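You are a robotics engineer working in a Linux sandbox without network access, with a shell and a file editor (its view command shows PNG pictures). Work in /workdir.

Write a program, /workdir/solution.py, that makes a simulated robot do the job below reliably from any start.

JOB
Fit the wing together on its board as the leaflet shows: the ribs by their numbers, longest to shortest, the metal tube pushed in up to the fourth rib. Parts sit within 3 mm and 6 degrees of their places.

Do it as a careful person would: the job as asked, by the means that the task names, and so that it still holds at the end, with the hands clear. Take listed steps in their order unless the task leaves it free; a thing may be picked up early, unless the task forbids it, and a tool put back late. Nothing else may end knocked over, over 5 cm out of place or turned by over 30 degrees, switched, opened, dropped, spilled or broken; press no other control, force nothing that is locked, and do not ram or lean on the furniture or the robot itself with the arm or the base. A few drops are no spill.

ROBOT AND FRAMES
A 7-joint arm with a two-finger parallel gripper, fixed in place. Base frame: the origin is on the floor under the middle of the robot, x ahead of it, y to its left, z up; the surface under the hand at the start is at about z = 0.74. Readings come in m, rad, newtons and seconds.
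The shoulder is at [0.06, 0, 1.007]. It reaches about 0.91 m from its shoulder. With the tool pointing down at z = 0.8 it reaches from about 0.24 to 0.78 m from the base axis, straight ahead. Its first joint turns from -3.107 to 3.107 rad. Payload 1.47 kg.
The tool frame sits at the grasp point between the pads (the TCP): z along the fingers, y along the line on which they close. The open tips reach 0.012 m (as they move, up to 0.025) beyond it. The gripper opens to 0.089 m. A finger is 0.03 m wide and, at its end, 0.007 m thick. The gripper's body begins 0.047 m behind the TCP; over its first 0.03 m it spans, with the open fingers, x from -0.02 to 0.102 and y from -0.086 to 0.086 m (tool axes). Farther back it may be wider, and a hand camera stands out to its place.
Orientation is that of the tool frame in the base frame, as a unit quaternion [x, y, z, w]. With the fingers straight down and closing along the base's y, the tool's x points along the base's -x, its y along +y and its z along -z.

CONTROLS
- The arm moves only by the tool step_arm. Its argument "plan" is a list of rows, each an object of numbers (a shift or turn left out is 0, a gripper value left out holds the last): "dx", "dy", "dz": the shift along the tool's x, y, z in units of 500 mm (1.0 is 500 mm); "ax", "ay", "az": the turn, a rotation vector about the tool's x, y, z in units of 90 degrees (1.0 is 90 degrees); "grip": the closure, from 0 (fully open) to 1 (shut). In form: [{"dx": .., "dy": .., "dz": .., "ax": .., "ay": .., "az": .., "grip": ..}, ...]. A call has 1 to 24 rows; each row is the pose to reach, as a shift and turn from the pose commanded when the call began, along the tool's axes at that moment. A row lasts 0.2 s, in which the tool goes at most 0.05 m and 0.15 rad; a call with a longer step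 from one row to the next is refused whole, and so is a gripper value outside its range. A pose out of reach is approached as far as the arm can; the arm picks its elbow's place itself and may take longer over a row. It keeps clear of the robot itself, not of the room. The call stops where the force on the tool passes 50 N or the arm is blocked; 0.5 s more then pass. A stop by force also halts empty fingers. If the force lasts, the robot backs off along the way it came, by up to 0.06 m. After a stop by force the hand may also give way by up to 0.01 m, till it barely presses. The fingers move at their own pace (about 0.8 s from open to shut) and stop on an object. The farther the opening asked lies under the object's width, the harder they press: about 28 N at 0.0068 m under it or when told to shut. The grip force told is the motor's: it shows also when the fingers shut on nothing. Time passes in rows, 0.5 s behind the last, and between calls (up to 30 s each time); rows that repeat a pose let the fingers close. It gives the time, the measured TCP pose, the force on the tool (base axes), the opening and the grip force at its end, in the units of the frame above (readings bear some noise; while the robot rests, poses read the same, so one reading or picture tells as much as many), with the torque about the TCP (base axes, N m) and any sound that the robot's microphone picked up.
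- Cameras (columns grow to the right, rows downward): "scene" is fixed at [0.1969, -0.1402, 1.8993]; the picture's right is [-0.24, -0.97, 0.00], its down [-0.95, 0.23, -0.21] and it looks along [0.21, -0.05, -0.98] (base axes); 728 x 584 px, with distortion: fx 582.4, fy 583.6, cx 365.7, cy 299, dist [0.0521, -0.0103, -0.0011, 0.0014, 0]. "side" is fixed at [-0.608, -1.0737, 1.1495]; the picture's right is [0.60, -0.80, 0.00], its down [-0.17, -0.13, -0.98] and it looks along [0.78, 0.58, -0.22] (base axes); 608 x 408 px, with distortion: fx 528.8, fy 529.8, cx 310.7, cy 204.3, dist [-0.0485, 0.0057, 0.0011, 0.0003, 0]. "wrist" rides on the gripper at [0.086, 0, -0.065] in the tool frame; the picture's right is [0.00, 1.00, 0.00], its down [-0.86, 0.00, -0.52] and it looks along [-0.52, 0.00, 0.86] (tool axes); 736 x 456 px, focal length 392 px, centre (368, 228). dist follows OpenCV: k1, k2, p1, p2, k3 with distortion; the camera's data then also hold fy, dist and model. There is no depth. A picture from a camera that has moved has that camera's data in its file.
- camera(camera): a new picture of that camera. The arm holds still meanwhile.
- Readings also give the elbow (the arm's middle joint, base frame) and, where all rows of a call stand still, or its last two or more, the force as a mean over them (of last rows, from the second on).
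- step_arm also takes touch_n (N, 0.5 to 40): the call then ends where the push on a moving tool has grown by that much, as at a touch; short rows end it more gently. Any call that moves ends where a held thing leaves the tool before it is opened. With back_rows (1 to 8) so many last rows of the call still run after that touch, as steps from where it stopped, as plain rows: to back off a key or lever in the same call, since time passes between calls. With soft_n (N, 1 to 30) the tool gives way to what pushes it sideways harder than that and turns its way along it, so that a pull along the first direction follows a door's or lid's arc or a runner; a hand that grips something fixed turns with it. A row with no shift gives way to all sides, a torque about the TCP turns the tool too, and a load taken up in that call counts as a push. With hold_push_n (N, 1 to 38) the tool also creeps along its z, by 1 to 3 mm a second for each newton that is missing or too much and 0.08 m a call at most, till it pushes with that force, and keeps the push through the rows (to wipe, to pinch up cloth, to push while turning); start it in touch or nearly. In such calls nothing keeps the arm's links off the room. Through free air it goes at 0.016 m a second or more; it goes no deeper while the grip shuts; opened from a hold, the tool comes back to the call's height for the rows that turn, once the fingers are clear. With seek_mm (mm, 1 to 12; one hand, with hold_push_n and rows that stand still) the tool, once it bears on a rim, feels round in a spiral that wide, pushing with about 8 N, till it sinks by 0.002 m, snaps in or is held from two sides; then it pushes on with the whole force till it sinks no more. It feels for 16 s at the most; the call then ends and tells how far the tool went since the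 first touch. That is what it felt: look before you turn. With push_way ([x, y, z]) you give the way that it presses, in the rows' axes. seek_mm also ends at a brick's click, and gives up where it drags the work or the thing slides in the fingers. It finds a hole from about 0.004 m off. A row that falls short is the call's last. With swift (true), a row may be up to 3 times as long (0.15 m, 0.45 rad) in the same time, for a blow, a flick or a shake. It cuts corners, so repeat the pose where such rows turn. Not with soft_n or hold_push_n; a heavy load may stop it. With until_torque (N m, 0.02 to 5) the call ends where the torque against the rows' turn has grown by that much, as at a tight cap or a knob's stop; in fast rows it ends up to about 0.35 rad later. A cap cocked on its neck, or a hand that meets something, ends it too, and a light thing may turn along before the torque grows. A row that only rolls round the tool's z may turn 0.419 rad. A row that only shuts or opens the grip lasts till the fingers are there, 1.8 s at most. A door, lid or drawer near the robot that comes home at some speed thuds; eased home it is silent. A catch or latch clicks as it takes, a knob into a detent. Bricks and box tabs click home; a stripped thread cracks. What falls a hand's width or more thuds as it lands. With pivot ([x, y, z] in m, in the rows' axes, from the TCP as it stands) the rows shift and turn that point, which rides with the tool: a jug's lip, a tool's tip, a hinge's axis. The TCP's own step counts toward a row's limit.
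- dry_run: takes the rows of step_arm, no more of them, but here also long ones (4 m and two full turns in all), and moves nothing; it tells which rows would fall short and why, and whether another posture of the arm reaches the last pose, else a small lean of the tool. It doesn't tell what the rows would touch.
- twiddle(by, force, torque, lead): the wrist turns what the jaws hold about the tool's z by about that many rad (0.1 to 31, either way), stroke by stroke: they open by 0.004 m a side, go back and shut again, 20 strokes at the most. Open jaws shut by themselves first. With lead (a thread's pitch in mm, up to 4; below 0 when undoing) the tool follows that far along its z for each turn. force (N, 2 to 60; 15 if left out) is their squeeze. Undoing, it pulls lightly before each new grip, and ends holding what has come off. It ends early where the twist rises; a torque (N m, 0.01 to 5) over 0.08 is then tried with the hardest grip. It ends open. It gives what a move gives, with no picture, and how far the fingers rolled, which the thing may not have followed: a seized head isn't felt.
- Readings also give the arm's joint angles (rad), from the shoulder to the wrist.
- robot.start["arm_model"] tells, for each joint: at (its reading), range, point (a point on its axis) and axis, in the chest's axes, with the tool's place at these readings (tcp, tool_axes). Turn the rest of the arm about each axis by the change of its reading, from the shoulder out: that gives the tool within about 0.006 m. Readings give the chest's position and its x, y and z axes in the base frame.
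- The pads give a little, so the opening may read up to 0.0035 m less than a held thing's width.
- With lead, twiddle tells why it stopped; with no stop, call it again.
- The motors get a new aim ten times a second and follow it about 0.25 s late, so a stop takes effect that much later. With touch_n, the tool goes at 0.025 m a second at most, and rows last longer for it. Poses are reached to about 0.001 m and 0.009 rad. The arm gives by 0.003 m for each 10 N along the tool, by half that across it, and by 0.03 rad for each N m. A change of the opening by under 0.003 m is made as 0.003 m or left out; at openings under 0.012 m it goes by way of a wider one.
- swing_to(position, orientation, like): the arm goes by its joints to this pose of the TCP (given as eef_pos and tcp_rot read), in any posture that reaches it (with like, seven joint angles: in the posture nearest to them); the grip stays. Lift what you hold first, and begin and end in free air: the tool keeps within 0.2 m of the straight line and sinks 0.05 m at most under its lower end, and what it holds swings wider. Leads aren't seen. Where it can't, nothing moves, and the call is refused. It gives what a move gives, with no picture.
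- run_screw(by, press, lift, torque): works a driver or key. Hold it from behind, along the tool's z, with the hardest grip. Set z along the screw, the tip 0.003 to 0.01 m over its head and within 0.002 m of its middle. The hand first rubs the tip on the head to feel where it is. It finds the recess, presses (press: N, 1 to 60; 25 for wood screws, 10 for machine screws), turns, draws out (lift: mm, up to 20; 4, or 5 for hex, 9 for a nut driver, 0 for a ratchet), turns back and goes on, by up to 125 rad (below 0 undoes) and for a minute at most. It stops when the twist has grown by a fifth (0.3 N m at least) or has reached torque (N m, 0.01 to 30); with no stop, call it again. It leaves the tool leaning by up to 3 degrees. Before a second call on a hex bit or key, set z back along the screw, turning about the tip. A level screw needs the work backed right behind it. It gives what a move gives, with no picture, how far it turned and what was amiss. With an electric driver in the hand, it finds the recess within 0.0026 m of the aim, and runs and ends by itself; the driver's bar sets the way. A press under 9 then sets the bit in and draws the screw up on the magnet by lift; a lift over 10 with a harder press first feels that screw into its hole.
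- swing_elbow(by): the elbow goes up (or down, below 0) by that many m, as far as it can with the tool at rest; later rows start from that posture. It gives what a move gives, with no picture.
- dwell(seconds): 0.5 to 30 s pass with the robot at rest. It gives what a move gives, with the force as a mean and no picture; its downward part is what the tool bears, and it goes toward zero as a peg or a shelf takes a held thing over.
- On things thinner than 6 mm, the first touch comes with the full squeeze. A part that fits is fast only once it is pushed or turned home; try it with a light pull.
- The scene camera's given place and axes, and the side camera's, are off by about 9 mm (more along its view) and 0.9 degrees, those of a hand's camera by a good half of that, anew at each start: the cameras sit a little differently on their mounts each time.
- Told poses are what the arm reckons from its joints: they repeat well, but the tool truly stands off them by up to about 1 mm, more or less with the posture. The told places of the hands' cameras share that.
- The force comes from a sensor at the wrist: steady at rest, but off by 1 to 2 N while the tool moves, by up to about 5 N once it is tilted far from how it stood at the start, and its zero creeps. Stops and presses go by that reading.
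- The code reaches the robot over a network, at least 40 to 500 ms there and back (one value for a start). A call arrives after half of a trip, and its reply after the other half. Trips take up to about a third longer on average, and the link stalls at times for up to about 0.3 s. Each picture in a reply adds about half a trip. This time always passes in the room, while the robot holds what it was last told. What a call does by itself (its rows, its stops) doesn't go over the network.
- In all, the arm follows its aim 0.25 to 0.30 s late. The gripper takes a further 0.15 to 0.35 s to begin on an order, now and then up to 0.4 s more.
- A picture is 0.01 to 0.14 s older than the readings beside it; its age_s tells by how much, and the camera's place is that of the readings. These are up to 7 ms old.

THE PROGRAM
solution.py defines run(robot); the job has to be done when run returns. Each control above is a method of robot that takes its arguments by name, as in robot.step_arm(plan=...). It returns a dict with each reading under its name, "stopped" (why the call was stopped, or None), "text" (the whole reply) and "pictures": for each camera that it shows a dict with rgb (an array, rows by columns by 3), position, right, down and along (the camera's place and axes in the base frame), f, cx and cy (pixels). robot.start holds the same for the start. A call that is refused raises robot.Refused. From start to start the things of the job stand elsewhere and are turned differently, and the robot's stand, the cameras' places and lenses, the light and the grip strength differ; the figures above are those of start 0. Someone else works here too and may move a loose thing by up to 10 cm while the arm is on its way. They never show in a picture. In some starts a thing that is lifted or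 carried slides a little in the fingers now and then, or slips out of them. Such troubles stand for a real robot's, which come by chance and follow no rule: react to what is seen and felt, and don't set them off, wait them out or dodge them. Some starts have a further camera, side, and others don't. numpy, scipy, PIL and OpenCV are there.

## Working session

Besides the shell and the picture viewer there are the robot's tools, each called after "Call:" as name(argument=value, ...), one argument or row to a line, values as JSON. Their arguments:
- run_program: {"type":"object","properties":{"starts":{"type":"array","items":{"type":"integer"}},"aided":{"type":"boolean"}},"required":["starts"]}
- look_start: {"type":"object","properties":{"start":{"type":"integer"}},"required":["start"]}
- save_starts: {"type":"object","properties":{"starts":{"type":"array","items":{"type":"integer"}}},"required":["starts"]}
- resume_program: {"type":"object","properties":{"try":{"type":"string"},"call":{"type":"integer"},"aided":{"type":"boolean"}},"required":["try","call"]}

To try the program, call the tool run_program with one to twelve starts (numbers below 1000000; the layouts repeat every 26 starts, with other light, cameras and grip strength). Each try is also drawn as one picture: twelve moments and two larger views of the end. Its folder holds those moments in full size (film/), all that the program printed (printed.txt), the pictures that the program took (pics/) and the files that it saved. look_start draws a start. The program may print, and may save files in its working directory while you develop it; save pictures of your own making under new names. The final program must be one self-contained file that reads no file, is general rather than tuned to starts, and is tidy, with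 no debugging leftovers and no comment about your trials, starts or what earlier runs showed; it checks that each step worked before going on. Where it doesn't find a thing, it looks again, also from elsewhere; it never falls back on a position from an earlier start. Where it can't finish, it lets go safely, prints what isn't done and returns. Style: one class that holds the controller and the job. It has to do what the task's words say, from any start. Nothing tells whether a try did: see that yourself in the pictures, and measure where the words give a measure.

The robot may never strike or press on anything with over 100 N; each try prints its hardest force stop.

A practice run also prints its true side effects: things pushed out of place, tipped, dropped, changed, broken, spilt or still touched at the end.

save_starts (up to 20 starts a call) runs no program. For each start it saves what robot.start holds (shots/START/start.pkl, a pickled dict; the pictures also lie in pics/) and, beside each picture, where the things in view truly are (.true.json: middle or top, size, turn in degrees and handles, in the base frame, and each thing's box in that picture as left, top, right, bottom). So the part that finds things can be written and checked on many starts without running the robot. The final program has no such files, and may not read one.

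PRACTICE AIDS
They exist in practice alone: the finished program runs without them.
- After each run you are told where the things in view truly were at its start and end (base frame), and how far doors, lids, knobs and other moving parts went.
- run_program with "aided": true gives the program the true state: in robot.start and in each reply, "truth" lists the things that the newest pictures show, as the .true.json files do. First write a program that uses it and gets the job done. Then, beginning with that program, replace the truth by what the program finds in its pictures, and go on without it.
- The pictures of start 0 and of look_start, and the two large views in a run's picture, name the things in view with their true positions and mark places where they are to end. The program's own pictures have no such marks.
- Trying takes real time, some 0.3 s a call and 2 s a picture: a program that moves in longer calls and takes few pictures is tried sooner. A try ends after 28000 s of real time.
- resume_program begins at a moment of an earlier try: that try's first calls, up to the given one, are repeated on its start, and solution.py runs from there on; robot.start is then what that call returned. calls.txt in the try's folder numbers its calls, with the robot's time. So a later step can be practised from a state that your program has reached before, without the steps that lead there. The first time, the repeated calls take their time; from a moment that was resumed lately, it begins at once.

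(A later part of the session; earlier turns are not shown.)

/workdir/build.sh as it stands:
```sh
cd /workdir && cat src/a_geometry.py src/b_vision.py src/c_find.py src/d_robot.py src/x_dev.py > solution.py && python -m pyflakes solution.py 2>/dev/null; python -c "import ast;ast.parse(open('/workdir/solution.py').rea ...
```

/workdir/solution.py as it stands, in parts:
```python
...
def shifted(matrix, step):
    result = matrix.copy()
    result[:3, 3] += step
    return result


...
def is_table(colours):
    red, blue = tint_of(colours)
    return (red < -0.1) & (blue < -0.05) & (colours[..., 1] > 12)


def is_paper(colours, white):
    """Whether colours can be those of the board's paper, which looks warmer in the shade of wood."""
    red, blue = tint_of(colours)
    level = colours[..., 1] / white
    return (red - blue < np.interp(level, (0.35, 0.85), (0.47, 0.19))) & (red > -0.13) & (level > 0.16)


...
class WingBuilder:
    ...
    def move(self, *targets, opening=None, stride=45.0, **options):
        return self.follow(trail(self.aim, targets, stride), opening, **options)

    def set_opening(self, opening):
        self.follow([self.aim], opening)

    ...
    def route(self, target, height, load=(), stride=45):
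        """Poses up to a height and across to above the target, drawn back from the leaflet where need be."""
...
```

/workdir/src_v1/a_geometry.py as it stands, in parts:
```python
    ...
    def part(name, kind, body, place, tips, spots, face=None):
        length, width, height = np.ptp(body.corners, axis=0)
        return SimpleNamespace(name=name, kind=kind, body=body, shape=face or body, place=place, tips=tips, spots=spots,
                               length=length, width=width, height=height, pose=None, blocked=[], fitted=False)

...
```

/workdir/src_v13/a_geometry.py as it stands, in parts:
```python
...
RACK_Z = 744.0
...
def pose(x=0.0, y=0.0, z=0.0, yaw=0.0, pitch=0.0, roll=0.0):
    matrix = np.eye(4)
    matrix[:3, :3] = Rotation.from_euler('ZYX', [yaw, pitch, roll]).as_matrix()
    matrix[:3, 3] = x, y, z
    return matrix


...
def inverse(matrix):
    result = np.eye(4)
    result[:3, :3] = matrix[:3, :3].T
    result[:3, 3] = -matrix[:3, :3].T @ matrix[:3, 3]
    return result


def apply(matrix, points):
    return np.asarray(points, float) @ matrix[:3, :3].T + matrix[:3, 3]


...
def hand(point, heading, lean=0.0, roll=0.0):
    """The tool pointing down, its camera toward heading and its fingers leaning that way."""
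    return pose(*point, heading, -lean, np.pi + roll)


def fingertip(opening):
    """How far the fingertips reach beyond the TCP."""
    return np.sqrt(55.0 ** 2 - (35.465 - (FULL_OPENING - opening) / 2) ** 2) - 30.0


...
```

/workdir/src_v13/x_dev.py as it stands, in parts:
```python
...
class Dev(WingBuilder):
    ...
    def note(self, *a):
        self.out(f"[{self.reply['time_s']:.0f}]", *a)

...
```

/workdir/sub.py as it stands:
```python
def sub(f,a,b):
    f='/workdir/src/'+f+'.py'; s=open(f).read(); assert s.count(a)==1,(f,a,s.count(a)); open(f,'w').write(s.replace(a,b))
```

```bash
cd /workdir; python - <<'E'
from sub import sub
sub('c_find', '''def crowding(view, part, place):
    """For each spot along a part, the share of the room for the fingers that something else takes up."""''',
'''def crowding(view, part, place, known_free):
    """For each spot along a part, the share of the room for the fingers that something else takes up."""''')
sub('c_find', "(is_table(colours) | is_paper(colours, view.white)).mean()\n    return shares", "(is_table(colours) | is_paper(colours, view.white) | known_free(points)).mean()\n    return shares")
sub('d_robot', "crowding(above, found, found.pose)", "crowding(above, found, found.pose, self.over_rack)")
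sub('d_robot', "crowding(views[0], found, found.pose)", "crowding(views[0], found, found.pose, self.over_rack)")
sub('d_robot', '''    def guess(self, postures, wide):''', '''    def over_rack(self, points):
        """Which points lie over the rack's bare floor, between its rows of pegs and clear of the ribs in it."""
        if self.rack is None:
            return np.zeros(len(points), bool)
        x, y, _ = apply(inverse(self.rack), points).T
        taken = [(inverse(self.rack) @ rib.pose)[0, 3] for rib in self.parts if rib.kind == 'rib' and rib.pose is not None]
        return (abs(x) < 125) & (abs(y) < 31) & (abs(x[:, None] - taken) > 4).all(1)

    def guess(self, postures, wide):''')
sub('d_robot', '''        rolls = (0, 0.05, 0.1) + ((0.2, 0.3) if on_table or part.kind == 'tube' else ())
        if part.width > 20:
            rolls = (0,)
''', '''        on_pegs = part.material == 'face' and part.pose[2, 3] > RACK_Z + 3 and self.over_rack(part.pose[None, :3, 3])[0]
        rolls = (0, 0.05, 0.1) + ((0.2, 0.3) if on_table or on_pegs or part.kind == 'tube' else ())
        if part.width > 20 and not on_pegs:
            rolls = (0,)
''')
sub('d_robot', '''            grip = hand((spot, middle, tips), turn, lean) @ pose(z=-fingertip(width))
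''', '''            grip = hand((spot, middle, tips - 2 * on_pegs), turn, lean) @ pose(z=-fingertip(width))
''')
sub('d_robot', '''            for way, roll, sign in product(ways, rolls, (1, -1)):
''', '''            cost += 10 * (lean != 0 and abs(spot - 15 * np.sign(lean) * np.cos(turn)) > part.length / 2)
            for way, roll, sign in product(ways, rolls, (1, -1)):
''')
sub('d_robot', '''        return grip, inverse(part.pose) @ tool, width
''', '''        reach = inverse(part.pose) @ tool
        return reach if on_pegs else grip, reach, width
''')
sub('d_robot', '''        balanced = abs(inverse(self.held)[0, 3] - part.balance) <= 12
''', '''        balanced = abs(inverse(self.held)[0, 3] - part.balance) <= 12 and abs(self.held[2, 1]) < 0.03
''')
E
grep -n "material" src/a_geometry.py; sed -n '/def plan_grip/,/def holding/p' src/d_robot.py; python mkresume.py 054_start172 80 1; printf '\nLIMIT = 5\n' >> solution.py
```

```text
250:    part = SimpleNamespace(name=name, kind=kind, material=kind, body=body, shape=face or body, place=place,
275:        posture.material = 'rib'
285:            posture.material = 'face'
    def plan_grip(self, part):
        """The tool's pose in the part's frame, its pose for taking it, and the width that it closes on."""
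        on_table = part.pose[2, 3] < RACK_Z - 1.5 and part.kind != 'rib'
        on_pegs = part.material == 'face' and part.pose[2, 3] > RACK_Z + 3 and self.over_rack(part.pose[None, :3, 3])[0]
        rolls = (0, 0.05, 0.1) + ((0.2, 0.3) if on_table or on_pegs or part.kind == 'tube' else ())
        if part.width > 20 and not on_pegs:
            rolls = (0,)
        leans = (0, 0.17, 0.35, 0.5, 0.65) if part.kind == 'rib' else (0, 0.17, -0.15, 0.35, -0.3)
        ways = (0, np.pi) if part.kind in ('carbon', 'tube') else (0,)
        work = joined([self.sheet, self.jig] + [moved(other.body, other.place) for other in self.parts if other.fitted])
        work = apply(self.board, work.samples[:, 0])
        work = work[(abs(apply(inverse(part.pose), work)) < [part.length / 2 + 25, part.width / 2 + 20, 60]).all(1)]
        options = []
        for spot, turn, lean in product(part.spots, (0, np.pi), leans):
            middle, width, tips = section(part, spot)
            corner = 15 * abs(np.sin(lean))
            tips = max(tips, corner - 3) if part.kind == 'tube' else tips + corner - (corner > 5) * (tips > 3) * 2
            grip = hand((spot, middle, tips - 2 * on_pegs), turn, lean) @ pose(z=-fingertip(width))
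            cost = part.spots[spot] + 4 * abs(lean) + (lean < 0) + self.hazard(self.goal(part, spot) @ grip)
            cost += 1.5 * (part.kind == 'rib' and turn > 0) + 0.5 * (40 < abs(spot) < 86 and not on_table)
            cost += 10 * (lean != 0 and abs(spot - 15 * np.sign(lean) * np.cos(turn)) > part.length / 2)
            for way, roll, sign in product(ways, rolls, (1, -1)):
                place = part.pose @ pose(yaw=way)
                tool = place @ pose(z=max(tips, 0) + 3 * roll) @ pose(roll=sign * roll) @ pose(z=-max(tips, 0)) @ grip
                room = 15 * part.crowding.get(-spot if way else spot, 0) + 2 * intrusion(tool, width, work)
                room += sum(3 + 2 * (tool[:3, 2] @ other[:3, 2] > 0.97) for other in part.blocked
                            if np.linalg.norm((tool - other)[:2, 3]) < 16)
                options.append((cost + 12 * roll + room + self.hazard(tool), grip, tool, place, width))
        cost, grip, tool, part.pose, width = min(options, key=lambda option: option[0])
        self.note('grip', round(cost, 2), show(grip), show(tool), round(width, 1))  #DEV
        reach = inverse(part.pose) @ tool
        return reach if on_pegs else grip, reach, width

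    def holding(self, width=None):
```

Call:
resume_program(
  try="053_start172",
  call=337,
)

```text
start 172: the program ran to its end; ended at 634 s after 119 calls; force stops 0; side effects: none; picture: runs/056_start172/film.png
truly, at the start (base frame, m): main spar middle [0.606, 0.095, 0.759], turned 46.0 degrees; rear spar middle [0.605, 0.052, 0.759], turned 50.0 degrees; leading edge middle [0.673, 0.028, 0.759], turned 46.0 degrees; trailing edge middle [0.702, 0.0, 0.756], turned 46.0 degrees; carbon spar middle [0.65, 0.05, 0.756], turned 46.0 degrees; joiner tube middle [0.731, -0.028, 0.756], turned 46.0 degrees; plywood rib middle [0.276, 0.688, 0.757], turned -81.0 degrees; plywood rib middle [0.287, 0.611, 0.757], turned -81.0 degrees; plywood rib middle [0.268, 0.74, 0.756], turned -81.0 degrees; plywood rib middle [0.295, 0.56, 0.756], turned -81.0 degrees; plywood rib middle [0.279, 0.662, 0.756], turned -81.0 degrees; plywood rib middle [0.272, 0.714, 0.755], turned -81.0 degrees; plywood rib middle [0.291, 0.585, 0.755], turned -81.0 degrees; plywood rib middle [0.283, 0.637, 0.754], turned -81.0 degrees; wing tip block middle [0.163, 0.453, 0.748], turned 56.0 degrees; building board middle [0.407, 0.265, 0.753], turned -45.0 degrees
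truly, at the end (base frame, m): main spar middle [0.432, 0.296, 0.767], turned -45.0 degrees; rear spar middle [0.384, 0.248, 0.766], turned -42.0 degrees; leading edge middle [0.461, 0.328, 0.767], turned -47.0 degrees; trailing edge middle [0.352, 0.219, 0.764], turned -39.0 degrees; carbon spar middle [0.65, 0.05, 0.756], turned 46.0 degrees; joiner tube middle [0.732, -0.026, 0.756], turned 47.0 degrees; plywood rib middle [0.297, 0.381, 0.773], turned -45.0 degrees; plywood rib middle [0.329, 0.351, 0.773], turned -45.0 degrees; plywood rib middle [0.362, 0.32, 0.772], turned -45.0 degrees; plywood rib middle [0.394, 0.29, 0.772], turned -45.0 degrees; plywood rib middle [0.426, 0.26, 0.772], turned -45.0 degrees; plywood rib middle [0.458, 0.23, 0.771], turned -45.0 degrees; plywood rib middle [0.291, 0.585, 0.755], turned -81.0 degrees; plywood rib middle [0.283, 0.636, 0.754], turned -81.0 degrees; wing tip block middle [0.163, 0.453, 0.748], turned 56.0 degrees; building board middle [0.406, 0.265, 0.753], turned -45.0 degrees
rib 6: it had fallen over and is laid down again
enough
```

Call:
resume_program(
  try="053_start172",
  call=417,
)

```text
start 172: the program ran to its end; ended at 751 s after 119 calls; force stops 0; side effects: none; picture: runs/057_start172/film.png
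truly, at the start (base frame, m): main spar middle [0.606, 0.095, 0.759], turned 46.0 degrees; rear spar middle [0.605, 0.052, 0.759], turned 50.0 degrees; leading edge middle [0.673, 0.028, 0.759], turned 46.0 degrees; trailing edge middle [0.702, 0.0, 0.756], turned 46.0 degrees; carbon spar middle [0.65, 0.05, 0.756], turned 46.0 degrees; joiner tube middle [0.731, -0.028, 0.756], turned 46.0 degrees; plywood rib middle [0.276, 0.688, 0.757], turned -81.0 degrees; plywood rib middle [0.287, 0.611, 0.757], turned -81.0 degrees; plywood rib middle [0.268, 0.74, 0.756], turned -81.0 degrees; plywood rib middle [0.295, 0.56, 0.756], turned -81.0 degrees; plywood rib middle [0.279, 0.662, 0.756], turned -81.0 degrees; plywood rib middle [0.272, 0.714, 0.755], turned -81.0 degrees; plywood rib middle [0.291, 0.585, 0.755], turned -81.0 degrees; plywood rib middle [0.283, 0.637, 0.754], turned -81.0 degrees; wing tip block middle [0.163, 0.453, 0.748], turned 56.0 degrees; building board middle [0.407, 0.265, 0.753], turned -45.0 degrees
truly, at the end (base frame, m): main spar middle [0.432, 0.296, 0.767], turned -45.0 degrees; rear spar middle [0.384, 0.248, 0.766], turned -42.0 degrees; leading edge middle [0.461, 0.328, 0.767], turned -47.0 degrees; trailing edge middle [0.352, 0.219, 0.764], turned -39.0 degrees; carbon spar middle [0.65, 0.05, 0.756], turned 46.0 degrees; joiner tube middle [0.732, -0.026, 0.756], turned 47.0 degrees; plywood rib middle [0.297, 0.381, 0.773], turned -45.0 degrees; plywood rib middle [0.329, 0.351, 0.773], turned -45.0 degrees; plywood rib middle [0.362, 0.32, 0.772], turned -45.0 degrees; plywood rib middle [0.394, 0.29, 0.772], turned -45.0 degrees; plywood rib middle [0.425, 0.26, 0.772], turned -45.0 degrees; plywood rib middle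 [0.458, 0.23, 0.771], turned -45.0 degrees; plywood rib middle [0.289, 0.587, 0.755], turned -82.0 degrees; plywood rib middle [0.28, 0.638, 0.754], turned -82.0 degrees; wing tip block middle [0.163, 0.453, 0.748], turned 56.0 degrees; building board middle [0.406, 0.265, 0.753], turned -45.0 degrees
rib 6: it had fallen over and is laid down again
enough
```

```bash
cd /workdir; for r in 056 057; do echo "== $r"; n=$(grep -n "\] grip" runs/${r}_start172/log.txt | head -1 | cut -d: -f1); sed -n "$((n-1)),$((n+22))p" runs/${r}_start172/log.txt | cut -c1-200; done; grep -h "^DROPS" runs/*/solution.py | sort | uniq -c | cut -c1-250
```

```text
== 056
[499] identified rib 6 -90 [268.5 721.8 751.2] ypr[ 9.4 -0.   0.5] 0.98
[499] grip 3.23 [-10.3  -0.3  25.6] ypr[  0.  -20.1 180. ] [258.8 717.7 777. ] ypr[   7.3  -19.9 -173.9] 21.9
   ~503.8 at [242.1 710.7 865. ] h7 e[-0.7 -0.5  0.2  3.1  1.7  1.8] F[0.3, -0.3, -0.3] M[0.05, 0.01, 0.03] o30.7 g0.0  
   ~505.0 at [242.1 710.7 865. ] h7 e[ 0.2 -0.1 -0.7 -2.2 -2.8 -1. ] F[-0.1, 0.1, -0.5] M[0.0, -0.06, 0.0] o30.7 g0.1 swing 
   ~505.8 at [242.1 710.7 821.4] h7 e[ 2.8 -1.5 -3.9  3.1  1.7  1.8] F[-0.2, 0.3, 1.1] M[-0.04, -0.02, 0.0] o30.7 g0.0  
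   #pic 4 e[ 0.5  0.2 -0.  -3.8 -3.1 -3.3] j[1.471, 0.958, -0.134, 1.107, -0.243, 0.89, 1.395]
[507] hover [ 0.3 -0.  -0.   0.  -0.  -0.2] 186
   ~508.6 at [259.1 717.7 804.9] h7 e[ 0.3 -0.6 -0.   0.2 -2.8 -2.8] F[0.0, -0.3, -0.3] M[0.05, -0.03, 0.03] o30.7 g0.0  
   ~511.6 at [259.1 717.7 776.9] h7 e[-1.   0.3  0.2 -2.1 -2.8 -1.2] F[-0.1, 0.0, -0.2] M[0.01, -0.05, 0.01] o30.7 g0.0 {'touch_n': 5} 
   ~512.8 at [259.1 717.7 776.9] h7 e[-0.3 -0.8  0.   0.2 -2.8 -2.8] F[0.1, -0.1, 0.2] M[0.08, -0.04, 0.03] o19.6 g28.0  
   ~514.1 at [259.1 717.7 806.9] h7 e[-0.4  0.1 -0.1  0.2 -2.8 -2.8] F[0.2, -0.2, -0.3] M[0.04, 0.0, 0.02] o19.6 g28.3  
   ~518.9 at [455.2 207.3 822.4] h43 e[-0.6  0.5 -0.1  2.9 -1.8  5.2] F[-0.5, -0.7, -0.5] M[0.12, -0.09, 0.01] o19.6 g28.1  
   #pic 5 e[-0.3  0.2 -0.   0.  -3.8  0.7] j[0.129, 0.061, 0.346, 2.541, 0.641, 0.297, -0.888]
[520] board [-0.09  0.13 -0.01 -0.03 -0.1   0.65] 264
[520] in hand [ 0.   -0.27  0.    0.   -0.   -2.16] 49
   ~520.9 at [455.2 207.8 815.4] h43 e[-0.1 -0.7 -0.3  0.7 -2.1  5. ] F[-0.3, -0.5, -0.3] M[0.09, -0.06, 0.02] o19.6 g27.8  
   ~524.3 at [455.2 207.8 795.4] h43 e[ 1.6 -0.3 -3.5  0.2 -2.2  7.6] F[-0.1, -0.8, -0.1] M[0.13, -0.04, 0.03] o19.6 g27.7 {'touch_n': 5} stopped in row 14: the force on the tool changed by as much as
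[524] lowered [ 0.6 -0.  -0.7  0.2 -2.2  7.6]
   ~525.9 at [455.2 207.8 799.3] h43 e[ 0.1  0.1  0.2  3.9 -2.  -2.7] F[-0.1, -0.5, -0.7] M[0.1, -0.05, 0.02] o27.1 g0.0  
   ~527.2 at [455.2 207.8 844.3] h43 e[-0.6  0.2 -0.5  3.9 -2.  -2.7] F[-0.2, -0.8, -1.0] M[0.16, -0.06, 0.02] o27.1 g0.0  
[527] TROUBLE rib 6 it had fallen over and is laid down again
   ~528.4 at [455.2 207.8 844.3] h43 e[-0.7  0.3 -0.1  3.9 -2.  -2.7] F[-0.1, -0.6, -0.6] M[0.12, -0.05, 0.03] o35.2 g0.0  
   ~530.0 at [455.2 207.8 889.3] h43 e[-0.6  0.7  0.1  3.9 -2.  -2.7] F[0.0, -0.6, -0.8] M[0.12, -0.04, 0.02] o35.2 g0.0  
[530] ===== rib 6
== 057
[617] identified rib 6 -90 [275.8 746.9 751.1] ypr[-3.  -0.1  0.2] 0.98
[617] grip 5.02 [-5.9 -0.3 24.1] ypr[  0.   -9.7 180. ] [269.5 740.2 775.1] ypr[  -5.9   -9.3 -162.6] 21.9
   ~622.6 at [259.2 726.9 865. ] h-6 e[ 0.1  0.  -0.2  0.6 -4.  -1.1] F[-0.7, -0.6, -0.9] M[0.13, -0.14, 0.0] o30.4 g0.1  
   ~623.5 at [259.2 726.9 865. ] h-6 e[ 0.1  0.1 -0.1  1.  -4.6 -5. ] F[-0.5, -0.5, -0.9] M[0.11, -0.12, 0.0] o30.4 g0.1 swing 
   ~625.0 at [259.2 726.9 822.4] h-6 e[ 0.2 -0.7 -1.7  1.  -4.6 -5. ] F[-0.7, -0.4, -0.7] M[0.1, -0.14, 0.0] o30.4 g0.1  
   #pic 4 e[ 0.1 -0.8 -1.6 -1.8 -4.2 -6.6] j[1.347, 0.942, -0.035, 1.148, -0.122, 0.73, 1.484]
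[626] hover [ 0.2 -0.1 -0.2  0.  -0.  -0.1] 188
   ~627.2 at [269.7 740.1 802.9] h-6 e[-0.  -0.4 -0.7 -1.6 -1.4  2.3] F[-0.5, -0.4, -0.6] M[0.08, -0.1, 0.0] o30.4 g0.0  
   ~630.2 at [269.7 740.1 774.9] h-6 e[-0.  -0.7 -0.8  0.6 -1.3  2.6] F[-0.6, -0.4, 0.3] M[0.07, -0.1, 0.0] o30.4 g0.1 {'touch_n': 5} 
   ~631.5 at [269.7 740.1 774.9] h-6 e[ 0.  -1.1 -1.4  4.4 -1.2  4.9] F[-0.8, -0.4, 1.9] M[0.16, -0.15, -0.01] o4.0 g26.3  
   ~632.9 at [269.7 740.1 804.9] h-6 e[-0.3  0.3  0.1  0.6 -1.3  2.6] F[-0.4, -0.1, -0.5] M[0.04, -0.09, -0.01] o4.0 g26.1  
   ~637.7 at [461.5 207.2 822.3] h42 e[-0.4 -0.1 -0.3 -1.7  3.   1. ] F[-1.0, -0.9, -0.5] M[0.16, -0.15, -0.05] o4.0 g25.9  
   #pic 5 e[-0.4 -0.4  0.  -1.5  0.8 -2. ] j[-0.197, 0.194, 0.562, 2.332, 0.401, 0.653, -0.728]
[639] board [-0.14  0.09  0.1  -0.19  0.18  0.07] 309
[639] in hand [0. 0. 0. 0. 0. 0.] 0
   ~639.7 at [461.6 207.5 815.4] h42 e[-0.7 -0.3 -0.3  0.7  1.8 -0.5] F[-1.1, -0.8, -0.6] M[0.14, -0.17, -0.05] o4.0 g25.6  
   ~642.5 at [461.6 207.5 795.4] h42 e[ 1.1 -2.7 -9.   0.7  1.8 -0.5] F[-1.1, -1.2, 0.9] M[0.11, -0.1, -0.03] o4.0 g25.5 {'touch_n': 5} stopped in row 11: the force on the tool changed by as much as w
[642] lowered [ 0.6 -1.8 -6.2  0.7  1.8 -0.5]
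   ~643.7 at [461.6 207.5 804.8] h42 e[-0.6  0.1 -0.   0.7  1.8 -0.5] F[-0.9, -1.0, -0.5] M[0.17, -0.14, -0.05] o12.0 g0.1  
   ~645.2 at [461.6 207.5 849.8] h42 e[-0.8 -0.3  0.5 -1.1  1.1 -0.5] F[-0.7, -0.7, -1.0] M[0.16, -0.1, -0.03] o12.0 g0.1  
[645] TROUBLE rib 6 it had fallen over and is laid down again
   ~646.4 at [461.6 207.5 849.8] h42 e[-0.8  0.   0.4 -1.1  1.1 -0.5] F[-0.7, -0.6, -0.9] M[0.14, -0.1, -0.03] o19.9 g0.1  
   ~647.8 at [461.6 207.5 894.8] h42 e[-0.2 -0.2 -0.1 -1.9  3.3  1. ] F[-0.8, -0.9, -1.0] M[0.19, -0.12, -0.04] o19.9 g0.1  
[648] ===== rib 6
    182 DROPS = None
     12 DROPS = lambda rng: ['leading edge', 'trailing edge', 'main spar', 'rear spar', '', '', ''][rng.integers(7):][:1] + [f'rib {rng.integers(1, 9)}', ['carbon spar', 'tip block', 'tube'][rng.integers(3)]]
     12 DROPS = lambda rng: ['leading edge', 'trailing edge', 'main spar', 'rear spar', '', ''][rng.integers(6):][:1] + [f'rib {rng.integers(1, 9)}', ['carbon spar', 'tip block', 'tube'][rng.integers(3)]]
     12 DROPS = lambda rng: ['tube', 'tube', 'tip block'] if rng.random() < 0.55 else [f'rib {i}' for i in rng.choice(8, 3, replace=False) + 1]
     12 DROPS = lambda rng: ['tube', 'tube', f'rib {rng.integers(8) + 1}'] if rng.random() < 0.6 else [f'rib {i}' for i in rng.choice(8, 2, replace=False) + 1] + [['main spar', 'rear spar', 'leading edge', 'trailing edge', 'carbon spar'][rng.integers
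     12 DROPS = lambda rng: [f'rib {k}' for k in rng.choice(8, 2, replace=False) + 1]
```

```bash
cd /workdir; python - <<'E'
from sub import sub
sub('x_dev', '''            tool = place @ inverse(self.held)
            poses = self.route(''', '''            if AT_RACK:
                angle = share * 97
                self.move(shifted(self.aim, np.array([np.cos(angle), np.sin(angle), 0]) * 30 * share))
                self.set_opening(part.width + 14)
                self.set_opening(0)
                self.note('DROPPED', part.name, share)
                raise RuntimeError('dropped on purpose')
            tool = place @ inverse(self.held)
            poses = self.route(''')
sub('x_dev', "LIMIT = 5\n", "LIMIT = 5\nAT_RACK = False\n")
E
sh build.sh && printf '\nLIMIT = 22\nAT_RACK = True\nDROPS = lambda rng: [f"rib {k}" for k in rng.choice(6, 3, replace=False) + 3]\n' >> solution.py; tail -4 solution.py
```

```text
LIMIT = 22
AT_RACK = True
DROPS = lambda rng: [f"rib {k}" for k in rng.choice(6, 3, replace=False) + 3]
```

Call:
run_program(
  starts=[180,181,182,183,184,185,186,187],
)

```text
start 180: the program ran to its end; ended at 1349 s after 973 calls; force stops 0; side effects: none; picture: runs/058_start180/film.png
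truly, at the start (base frame, m): main spar middle [0.388, -0.294, 0.758], turned 16.0 degrees; rear spar middle [0.427, -0.335, 0.758], turned 9.0 degrees; leading edge middle [0.436, -0.397, 0.759], turned 9.0 degrees; trailing edge middle [0.442, -0.437, 0.756], turned 9.0 degrees; carbon spar middle [0.431, -0.366, 0.756], turned 9.0 degrees; joiner tube middle [0.449, -0.477, 0.756], turned 9.0 degrees; plywood rib middle [0.435, 0.424, 0.757], turned -76.0 degrees; plywood rib middle [0.454, 0.349, 0.757], turned -76.0 degrees; plywood rib middle [0.422, 0.475, 0.756], turned -76.0 degrees; plywood rib middle [0.467, 0.298, 0.756], turned -76.0 degrees; plywood rib middle [0.441, 0.399, 0.756], turned -76.0 degrees; plywood rib middle [0.428, 0.45, 0.755], turned -76.0 degrees; plywood rib middle [0.46, 0.324, 0.755], turned -76.0 degrees; plywood rib middle [0.447, 0.374, 0.754], turned -76.0 degrees; wing tip block middle [0.285, 0.369, 0.748], turned -140.0 degrees; rib rack middle [0.444, 0.387, 0.745], turned -76.0 degrees
truly, at the end (base frame, m): main spar middle [0.465, 0.003, 0.767], turned -90.0 degrees; rear spar middle [0.397, 0.003, 0.766], turned -87.0 degrees; leading edge middle [0.508, 0.005, 0.767], turned -92.0 degrees; trailing edge middle [0.355, 0.005, 0.764], turned -84.0 degrees; carbon spar middle [0.485, 0.004, 0.777], turned -90.0 degrees; joiner tube middle [0.438, 0.113, 0.772], turned -90.0 degrees; plywood rib middle [0.43, 0.158, 0.773], turned -90.0 degrees; plywood rib middle [0.431, 0.114, 0.773], turned -90.0 degrees; plywood rib middle [0.432, 0.07, 0.772], turned -90.0 degrees; plywood rib middle [0.434, 0.026, 0.772], turned -90.0 degrees; plywood rib middle [0.435, -0.018, 0.772], turned -90.0 degrees; plywood rib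 middle [0.437, -0.062, 0.771], turned -90.0 degrees; plywood rib middle [0.438, -0.106, 0.771], turned -90.0 degrees; plywood rib middle [0.439, -0.15, 0.77], turned -90.0 degrees; wing tip block middle [0.439, -0.167, 0.768], turned -90.0 degrees; building board middle [0.425, 0.0, 0.753], turned -90.0 degrees
drops {'rib 8': [0.38], 'rib 3': [0.39], 'rib 7': [0.34]}
rib 3: dropped on purpose
rib 7: dropped on purpose
rib 8: dropped on purpose
rib 8: it had fallen over and is laid down again
rib 8: the fingers did not get round it
rib 8: it had fallen over and is laid down again
The wing is assembled.

start 181: the program ran to its end; ended at 1618 s after 1087 calls; force stops 0; side effects: none; picture: runs/058_start181/film.png
truly, at the start (base frame, m): main spar middle [0.664, 0.123, 0.759], turned 64.0 degrees; rear spar middle [0.693, 0.109, 0.758], turned 64.0 degrees; leading edge middle [0.749, 0.08, 0.759], turned 64.0 degrees; trailing edge middle [0.785, 0.063, 0.756], turned 64.0 degrees; carbon spar middle [0.72, 0.094, 0.756], turned 64.0 degrees; joiner tube middle [0.821, 0.045, 0.756], turned 64.0 degrees; plywood rib middle [0.222, 0.642, 0.757], turned -58.0 degrees; plywood rib middle [0.264, 0.577, 0.757], turned -58.0 degrees; plywood rib middle [0.195, 0.686, 0.756], turned -58.0 degrees; plywood rib middle [0.292, 0.533, 0.756], turned -58.0 degrees; plywood rib middle [0.236, 0.62, 0.756], turned -58.0 degrees; plywood rib middle [0.208, 0.664, 0.755], turned -58.0 degrees; plywood rib middle [0.278, 0.555, 0.755], turned -58.0 degrees; plywood rib middle [0.25, 0.599, 0.754], turned -58.0 degrees; wing tip block middle [0.129, 0.474, 0.748], turned -34.0 degrees; building board middle [0.442, 0.301, 0.753], turned -45.0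 degrees
truly, at the end (base frame, m): main spar middle [0.468, 0.33, 0.767], turned -45.0 degrees; rear spar middle [0.421, 0.282, 0.766], turned -42.0 degrees; leading edge middle [0.498, 0.361, 0.767], turned -47.0 degrees; trailing edge middle [0.39, 0.253, 0.764], turned -39.0 degrees; carbon spar middle [0.482, 0.345, 0.777], turned -45.0 degrees; joiner tube middle [0.371, 0.388, 0.772], turned -45.0 degrees; plywood rib middle [0.334, 0.414, 0.773], turned -45.0 degrees; plywood rib middle [0.366, 0.384, 0.773], turned -45.0 degrees; plywood rib middle [0.398, 0.354, 0.772], turned -45.0 degrees; plywood rib middle [0.43, 0.324, 0.772], turned -45.0 degrees; plywood rib middle [0.462, 0.294, 0.772], turned -45.0 degrees; plywood rib middle [0.494, 0.264, 0.771], turned -45.0 degrees; plywood rib middle [0.526, 0.234, 0.771], turned -45.0 degrees; plywood rib middle [0.559, 0.204, 0.77], turned -45.0 degrees; wing tip block middle [0.57, 0.191, 0.768], turned -45.0 degrees; building board middle [0.443, 0.299, 0.753], turned -45.0 degrees
drops {'rib 7': [0.56], 'rib 4': [0.64], 'rib 3': [0.45]}
rib 3: dropped on purpose
rib 4: dropped on purpose
rib 4: the fingers did not get round it
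rib 4: it lay against something and is drawn away
rib 4: the fingers did not get round it
rib 4: it lay against something and is drawn away
rib 4: the fingers did not get round it
rib 4: it lay against something and is drawn away
rib 4: the fingers did not get round it
rib 4: it lay against something and is drawn away
rib 4: the fingers did not get round it
rib 4: it lay against something and is drawn away
rib 4: the fingers did not get round it
rib 4: it had fallen over and is laid down again
rib 7: dropped on purpose
The wing is assembled.

start 182: the program ran to its end; ended at 878 s after 563 calls; force stops 0; side effects: none; picture: runs/058_start182/film.png
truly, at the start (base frame, m): main spar middle [0.425, -0.402, 0.759], turned 3.0 degrees; rear spar middle [0.482, -0.715, 0.746], turned -17.0 degrees; leading edge middle [0.43, -0.496, 0.759], turned 3.0 degrees; trailing edge middle [0.432, -0.536, 0.756], turned 3.0 degrees; carbon spar middle [0.428, -0.464, 0.756], turned 3.0 degrees; joiner tube middle [0.435, -0.577, 0.756], turned 3.0 degrees; plywood rib middle [0.458, 0.239, 0.757], turned -96.0 degrees; plywood rib middle [0.45, 0.161, 0.757], turned -96.0 degrees; plywood rib middle [0.463, 0.291, 0.756], turned -96.0 degrees; plywood rib middle [0.445, 0.11, 0.756], turned -96.0 degrees; plywood rib middle [0.455, 0.213, 0.756], turned -96.0 degrees; plywood rib middle [0.461, 0.265, 0.755], turned -96.0 degrees; plywood rib middle [0.447, 0.135, 0.755], turned -96.0 degrees; plywood rib middle [0.453, 0.187, 0.754], turned -96.0 degrees; wing tip block middle [0.309, 0.217, 0.748], turned 139.0 degrees; building board middle [0.425, -0.15, 0.753], turned -90.0 degrees
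truly, at the end (base frame, m): main spar middle [0.465, -0.147, 0.767], turned -90.0 degrees; rear spar middle [0.398, -0.147, 0.766], turned -87.0 degrees; leading edge middle [0.508, -0.145, 0.767], turned -92.0 degrees; trailing edge middle [0.354, -0.145, 0.764], turned -84.0 degrees; carbon spar middle [0.428, -0.464, 0.756], turned 3.0 degrees; joiner tube middle [0.435, -0.577, 0.756], turned 3.0 degrees; plywood rib middle [0.43, 0.008, 0.773], turned -90.0 degrees; plywood rib middle [0.432, -0.036, 0.773], turned -90.0 degrees; plywood rib middle [0.481, 0.316, 0.744], turned 84.0 degrees; plywood rib middle [0.446, 0.111, 0.756], turned -96.0 degrees; plywood rib middle [0.457, 0.215, 0.756], turned -96.0 degrees; plywood rib middle [0.463, 0.266, 0.755], turned -96.0 degrees; plywood rib middle [0.449, 0.137, 0.755], turned -96.0 degrees; plywood rib middle [0.455, 0.189, 0.754], turned -96.0 degrees; wing tip block middle [0.309, 0.217, 0.748], turned 139.0 degrees; rib rack middle [0.456, 0.202, 0.745], turned -96.0 degrees
drops {'rib 3': [0.45], 'rib 6': [0.91], 'rib 7': [0.87]}
rib 3: dropped on purpose
rib 3: the fingers did not get round it
rib 3: it lay against something and is drawn away
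rib 3: the fingers did not get round it
rib 3: it lay against something and is drawn away
rib 3: the fingers did not get round it
rib 3: it lay against something and is drawn away
rib 3: the fingers did not get round it
rib 3: it lay against something and is drawn away
rib 3: the fingers did not get round it
rib 3: it lay against something and is drawn away
rib 3: the fingers did not get round it
rib 3: it lay against something and is drawn away
rib 3: the fingers did not get round it
Stopped: the rib 3 could not be fitted.
Not done: rib 3, rib 4, rib 5, rib 6, rib 7, rib 8, carbon spar, tip block, tube

start 183: the program ran to its end; ended at 1102 s after 779 calls; force stops 0; side effects: none; picture: runs/058_start183/film.png
truly, at the start (base frame, m): main spar middle [0.515, -0.296, 0.759], turned 1.0 degrees; rear spar middle [0.526, -0.335, 0.758], turned -5.0 degrees; leading edge middle [0.519, -0.397, 0.759], turned -5.0 degrees; trailing edge middle [0.516, -0.437, 0.756], turned -5.0 degrees; carbon spar middle [0.522, -0.365, 0.756], turned -5.0 degrees; joiner tube middle [0.512, -0.478, 0.756], turned -5.0 degrees; plywood rib middle [0.505, 0.432, 0.757], turned -97.0 degrees; plywood rib middle [0.496, 0.355, 0.757], turned -97.0 degrees; plywood rib middle [0.511, 0.484, 0.756], turned -97.0 degrees; plywood rib middle [0.489, 0.303, 0.756], turned -97.0 degrees; plywood rib middle [0.502, 0.407, 0.756], turned -97.0 degrees; plywood rib middle [0.508, 0.458, 0.755], turned -97.0 degrees; plywood rib middle [0.492, 0.329, 0.755], turned -97.0 degrees; plywood rib middle [0.499, 0.381, 0.754], turned -97.0 degrees; wing tip block middle [0.336, 0.447, 0.748], turned -15.0 degrees; building board middle [0.425, 0.0, 0.753], turned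 -90.0 degrees
truly, at the end (base frame, m): main spar middle [0.465, 0.003, 0.767], turned -90.0 degrees; rear spar middle [0.398, 0.003, 0.766], turned -87.0 degrees; leading edge middle [0.508, 0.005, 0.767], turned -92.0 degrees; trailing edge middle [0.354, 0.005, 0.764], turned -84.0 degrees; carbon spar middle [0.485, 0.005, 0.777], turned -90.0 degrees; joiner tube middle [0.439, 0.113, 0.772], turned -90.0 degrees; plywood rib middle [0.431, 0.158, 0.773], turned -90.0 degrees; plywood rib middle [0.432, 0.115, 0.773], turned -90.0 degrees; plywood rib middle [0.433, 0.07, 0.772], turned -90.0 degrees; plywood rib middle [0.434, 0.026, 0.772], turned -90.0 degrees; plywood rib middle [0.435, -0.018, 0.772], turned -90.0 degrees; plywood rib middle [0.436, -0.062, 0.771], turned -90.0 degrees; plywood rib middle [0.437, -0.106, 0.771], turned -90.0 degrees; plywood rib middle [0.438, -0.15, 0.77], turned -90.0 degrees; wing tip block middle [0.439, -0.167, 0.768], turned -90.0 degrees; building board middle [0.425, 0.0, 0.753], turned -90.0 degrees
drops {'rib 8': [0.5], 'rib 6': [0.18], 'rib 3': [0.58]}
rib 3: dropped on purpose
rib 6: dropped on purpose
rib 8: dropped on purpose
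The wing is assembled.

start 184: the program ran to its end; ended at 1304 s after 947 calls; force stops 0; side effects: none; picture: runs/058_start184/film.png
truly, at the start (base frame, m): main spar middle [0.63, 0.248, 0.759], turned 46.0 degrees; rear spar middle [0.653, 0.225, 0.758], turned 46.0 degrees; leading edge middle [0.701, 0.009, 0.747], turned -136.0 degrees; trailing edge middle [0.726, 0.153, 0.756], turned 46.0 degrees; carbon spar middle [0.675, 0.203, 0.756], turned 46.0 degrees; joiner tube middle [0.756, 0.125, 0.756], turned 46.0 degrees; plywood rib middle [0.058, 0.679, 0.757], turned -27.0 degrees; plywood rib middle [0.127, 0.643, 0.757], turned -27.0 degrees; plywood rib middle [0.011, 0.702, 0.756], turned -27.0 degrees; plywood rib middle [0.174, 0.62, 0.756], turned -27.0 degrees; plywood rib middle [0.081, 0.667, 0.756], turned -27.0 degrees; plywood rib middle [0.034, 0.69, 0.755], turned -27.0 degrees; plywood rib middle [0.15, 0.632, 0.755], turned -27.0 degrees; plywood rib middle [0.104, 0.655, 0.754], turned -27.0 degrees; wing tip block middle [0.039, 0.52, 0.748], turned -117.0 degrees; building board middle [0.371, 0.371, 0.753], turned -45.0 degrees
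truly, at the end (base frame, m): main spar middle [0.397, 0.402, 0.767], turned -45.0 degrees; rear spar middle [0.349, 0.354, 0.766], turned -42.0 degrees; leading edge middle [0.426, 0.434, 0.767], turned -47.0 degrees; trailing edge middle [0.318, 0.325, 0.764], turned -39.0 degrees; carbon spar middle [0.41, 0.418, 0.777], turned -45.0 degrees; joiner tube middle [0.301, 0.461, 0.772], turned -45.0 degrees; plywood rib middle [0.263, 0.487, 0.773], turned -45.0 degrees; plywood rib middle [0.295, 0.457, 0.773], turned -45.0 degrees; plywood rib middle [0.327, 0.427, 0.772], turned -45.0 degrees; plywood rib middle [0.359, 0.396, 0.772], turned -45.0 degrees; plywood rib middle [0.391, 0.366, 0.772], turned -45.0 degrees; plywood rib middle [0.423, 0.336, 0.771], turned -45.0 degrees; plywood rib middle [0.455, 0.306, 0.771], turned -45.0 degrees; plywood rib middle [0.487, 0.276, 0.77], turned -45.0 degrees; wing tip block middle [0.499, 0.264, 0.768], turned -45.0 degrees; building board middle [0.371, 0.371, 0.753], turned -45.0 degrees
drops {'rib 7': [0.65], 'rib 3': [0.62], 'rib 4': [0.65]}
rib 3: dropped on purpose
rib 4: dropped on purpose
rib 4: the fingers did not get round it
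rib 4: it lay against something and is drawn away
rib 7: dropped on purpose
rib 8: it is no longer where it was seen
tip block: it slipped out of the fingers
The wing is assembled.

start 185: the program ran to its end; ended at 1643 s after 1145 calls; force stops 0; side effects: none; picture: runs/058_start185/film.png
truly, at the start (base frame, m): main spar middle [0.596, 0.234, 0.759], turned 50.0 degrees; rear spar middle [0.774, -0.032, 0.746], turned -148.0 degrees; leading edge middle [0.669, 0.172, 0.759], turned 50.0 degrees; trailing edge middle [0.7, 0.147, 0.756], turned 50.0 degrees; carbon spar middle [0.644, 0.193, 0.756], turned 50.0 degrees; joiner tube middle [0.731, 0.121, 0.756], turned 50.0 degrees; plywood rib middle [0.152, 0.721, 0.757], turned -68.0 degrees; plywood rib middle [0.181, 0.649, 0.757], turned -68.0 degrees; plywood rib middle [0.133, 0.77, 0.756], turned -68.0 degrees; plywood rib middle [0.2, 0.601, 0.756], turned -68.0 degrees; plywood rib middle [0.162, 0.697, 0.756], turned -68.0 degrees; plywood rib middle [0.143, 0.745, 0.755], turned -68.0 degrees; plywood rib middle [0.191, 0.625, 0.755], turned -68.0 degrees; plywood rib middle [0.171, 0.673, 0.754], turned -68.0 degrees; wing tip block middle [0.09, 0.497, 0.748], turned 163.0 degrees; rib rack middle [0.167, 0.685, 0.745], turned -68.0 degrees
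truly, at the end (base frame, m): main spar middle [0.397, 0.402, 0.767], turned -45.0 degrees; rear spar middle [0.349, 0.354, 0.766], turned -42.0 degrees; leading edge middle [0.426, 0.434, 0.767], turned -47.0 degrees; trailing edge middle [0.317, 0.325, 0.764], turned -39.0 degrees; carbon spar middle [0.411, 0.417, 0.777], turned -45.0 degrees; joiner tube middle [0.3, 0.46, 0.772], turned -45.0 degrees; plywood rib middle [0.262, 0.487, 0.773], turned -45.0 degrees; plywood rib middle [0.295, 0.456, 0.773], turned -45.0 degrees; plywood rib middle [0.327, 0.426, 0.772], turned -45.0 degrees; plywood rib middle [0.359, 0.396, 0.772], turned -45.0 degrees; plywood rib middle [0.391, 0.366, 0.772], turned -45.0 degrees; plywood rib middle [0.423, 0.336, 0.771], turned -45.0 degrees; plywood rib middle [0.455, 0.306, 0.771], turned -45.0 degrees; plywood rib middle [0.487, 0.276, 0.77], turned -45.0 degrees; wing tip block middle [0.499, 0.263, 0.768], turned -45.0 degrees; building board middle [0.371, 0.371, 0.753], turned -45.0 degrees
drops {'rib 3': [0.37], 'rib 7': [0.52], 'rib 8': [0.58]}
rib 3: dropped on purpose
rib 3: the fingers did not get round it
rib 3: the fingers did not get round it
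rib 7: dropped on purpose
rib 7: it slipped out of the fingers
rib 7: the fingers did not get round it
rib 7: it lay against something and is drawn away
rib 7: the fingers did not get round it
rib 7: it lay against something and is drawn away
rib 7: the fingers did not get round it
rib 7: it lay against something and is drawn away
rib 7: the fingers did not get round it
rib 7: it lay against something and is drawn away
rib 7: the fingers did not get round it
rib 7: it lay against something and is drawn away
rib 7: it had fallen over and is laid down again
rib 8: it is no longer where it was seen
rib 8: dropped on purpose
The wing is assembled.

start 186: the program ran to its end; ended at 1566 s after 1107 calls; force stops 0; side effects: none; picture: runs/058_start186/film.png
truly, at the start (base frame, m): main spar middle [0.661, 0.213, 0.759], turned 48.0 degrees; rear spar middle [0.685, 0.192, 0.758], turned 48.0 degrees; leading edge middle [0.731, 0.149, 0.759], turned 48.0 degrees; trailing edge middle [0.761, 0.123, 0.756], turned 48.0 degrees; carbon spar middle [0.707, 0.17, 0.756], turned 48.0 degrees; joiner tube middle [0.792, 0.096, 0.756], turned 48.0 degrees; plywood rib middle [0.17, 0.645, 0.757], turned -28.0 degrees; plywood rib middle [0.239, 0.608, 0.757], turned -28.0 degrees; plywood rib middle [0.124, 0.67, 0.756], turned -28.0 degrees; plywood rib middle [0.285, 0.584, 0.756], turned -28.0 degrees; plywood rib middle [0.193, 0.633, 0.756], turned -28.0 degrees; plywood rib middle [0.147, 0.658, 0.755], turned -28.0 degrees; plywood rib middle [0.262, 0.596, 0.755], turned -28.0 degrees; plywood rib middle [0.216, 0.621, 0.754], turned -28.0 degrees; wing tip block middle [0.02, 0.763, 0.748], turned 153.0 degrees; rib rack middle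 [0.205, 0.627, 0.745], turned -28.0 degrees
truly, at the end (base frame, m): main spar middle [0.432, 0.367, 0.767], turned -45.0 degrees; rear spar middle [0.385, 0.319, 0.766], turned -42.0 degrees; leading edge middle [0.462, 0.398, 0.767], turned -47.0 degrees; trailing edge middle [0.353, 0.29, 0.764], turned -39.0 degrees; carbon spar middle [0.446, 0.381, 0.777], turned -45.0 degrees; joiner tube middle [0.792, 0.096, 0.756], turned 48.0 degrees; plywood rib middle [0.297, 0.451, 0.773], turned -45.0 degrees; plywood rib middle [0.329, 0.421, 0.773], turned -45.0 degrees; plywood rib middle [0.362, 0.391, 0.772], turned -45.0 degrees; plywood rib middle [0.394, 0.361, 0.772], turned -45.0 degrees; plywood rib middle [0.426, 0.331, 0.772], turned -45.0 degrees; plywood rib middle [0.458, 0.301, 0.771], turned -45.0 degrees; plywood rib middle [0.49, 0.271, 0.771], turned -45.0 degrees; plywood rib middle [0.523, 0.241, 0.77], turned -45.0 degrees; wing tip block middle [0.033, 0.818, 0.748], turned 154.0 degrees; rib rack middle [0.207, 0.626, 0.745], turned -28.0 degrees
drops {'rib 6': [0.59], 'rib 3': [0.23], 'rib 7': [0.79]}
trailing edge: it is nowhere to be seen
rib 3: dropped on purpose
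rib 6: dropped on purpose
rib 7: dropped on purpose
rib 7: it had fallen over and is laid down again
tip block: it is no longer where it was seen
tip block: the fingers did not get round it
tip block: the fingers did not get round it
tip block: the fingers did not get round it
tip block: the fingers did not get round it
tip block: the fingers did not get round it
tip block: the fingers did not get round it
tip block: the fingers did not get round it
tip block: the fingers did not get round it
tip block: the fingers did not get round it
tip block: the fingers did not get round it
tip block: the fingers did not get round it
tip block: the fingers did not get round it
tip block: the fingers did not get round it
Stopped: the tip block could not be fitted.
Not done: tip block, tube

start 187: the program ran to its end; ended at 1785 s after 1121 calls; force stops 0; side effects: none; picture: runs/058_start187/film.png
truly, at the start (base frame, m): main spar middle [0.686, 0.154, 0.759], turned 48.0 degrees; rear spar middle [0.759, 0.173, 0.758], turned 48.0 degrees; leading edge middle [0.756, 0.09, 0.759], turned 48.0 degrees; trailing edge middle [0.786, 0.063, 0.756], turned 48.0 degrees; carbon spar middle [0.732, 0.111, 0.756], turned 48.0 degrees; joiner tube middle [0.816, 0.036, 0.756], turned 48.0 degrees; plywood rib middle [0.224, 0.66, 0.757], turned -63.0 degrees; plywood rib middle [0.259, 0.59, 0.757], turned -63.0 degrees; plywood rib middle [0.2, 0.707, 0.756], turned -63.0 degrees; plywood rib middle [0.282, 0.544, 0.756], turned -63.0 degrees; plywood rib middle [0.235, 0.637, 0.756], turned -63.0 degrees; plywood rib middle [0.212, 0.683, 0.755], turned -63.0 degrees; plywood rib middle [0.27, 0.567, 0.755], turned -63.0 degrees; plywood rib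 middle [0.247, 0.614, 0.754], turned -63.0 degrees; wing tip block middle [0.199, 0.39, 0.748], turned -136.0 degrees; building board middle [0.477, 0.336, 0.753], turned -45.0 degrees
truly, at the end (base frame, m): main spar middle [0.503, 0.367, 0.767], turned -45.0 degrees; rear spar middle [0.455, 0.319, 0.766], turned -42.0 degrees; leading edge middle [0.533, 0.398, 0.767], turned -47.0 degrees; trailing edge middle [0.424, 0.289, 0.764], turned -39.0 degrees; carbon spar middle [0.732, 0.111, 0.756], turned 47.0 degrees; joiner tube middle [0.815, 0.036, 0.756], turned 48.0 degrees; plywood rib middle [0.368, 0.452, 0.773], turned -45.0 degrees; plywood rib middle [0.401, 0.422, 0.773], turned -45.0 degrees; plywood rib middle [0.433, 0.391, 0.772], turned -45.0 degrees; plywood rib middle [0.465, 0.361, 0.772], turned -45.0 degrees; plywood rib middle [0.497, 0.331, 0.772], turned -45.0 degrees; plywood rib middle [0.533, 0.305, 0.775], turned 135.0 degrees; plywood rib middle [0.27, 0.567, 0.755], turned -63.0 degrees; plywood rib middle [0.247, 0.613, 0.754], turned -63.0 degrees; wing tip block middle [0.199, 0.39, 0.748], turned -136.0 degrees; building board middle [0.477, 0.336, 0.753], turned -45.0 degrees
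drops {'rib 3': [0.16], 'rib 5': [0.4], 'rib 6': [0.17]}
rib 3: dropped on purpose
rib 3: it had fallen over and is laid down again
rib 5: dropped on purpose
rib 6: dropped on purpose
rib 6: it had fallen over and is laid down again
rib 6: it does not sit in its place
rib 6: it does not sit in its place
rib 6: it does not sit in its place
rib 6: it does not sit in its place
rib 6: it does not sit in its place
rib 6: it does not sit in its place
rib 6: it does not sit in its place
rib 6: it does not sit in its place
rib 6: it does not sit in its place
rib 6: it does not sit in its place
rib 6: it does not sit in its place
rib 6: it does not sit in its place
Stopped: the rib 6 could not be fitted.
Not done: rib 6, rib 7, rib 8, carbon spar, tip block, tube
```

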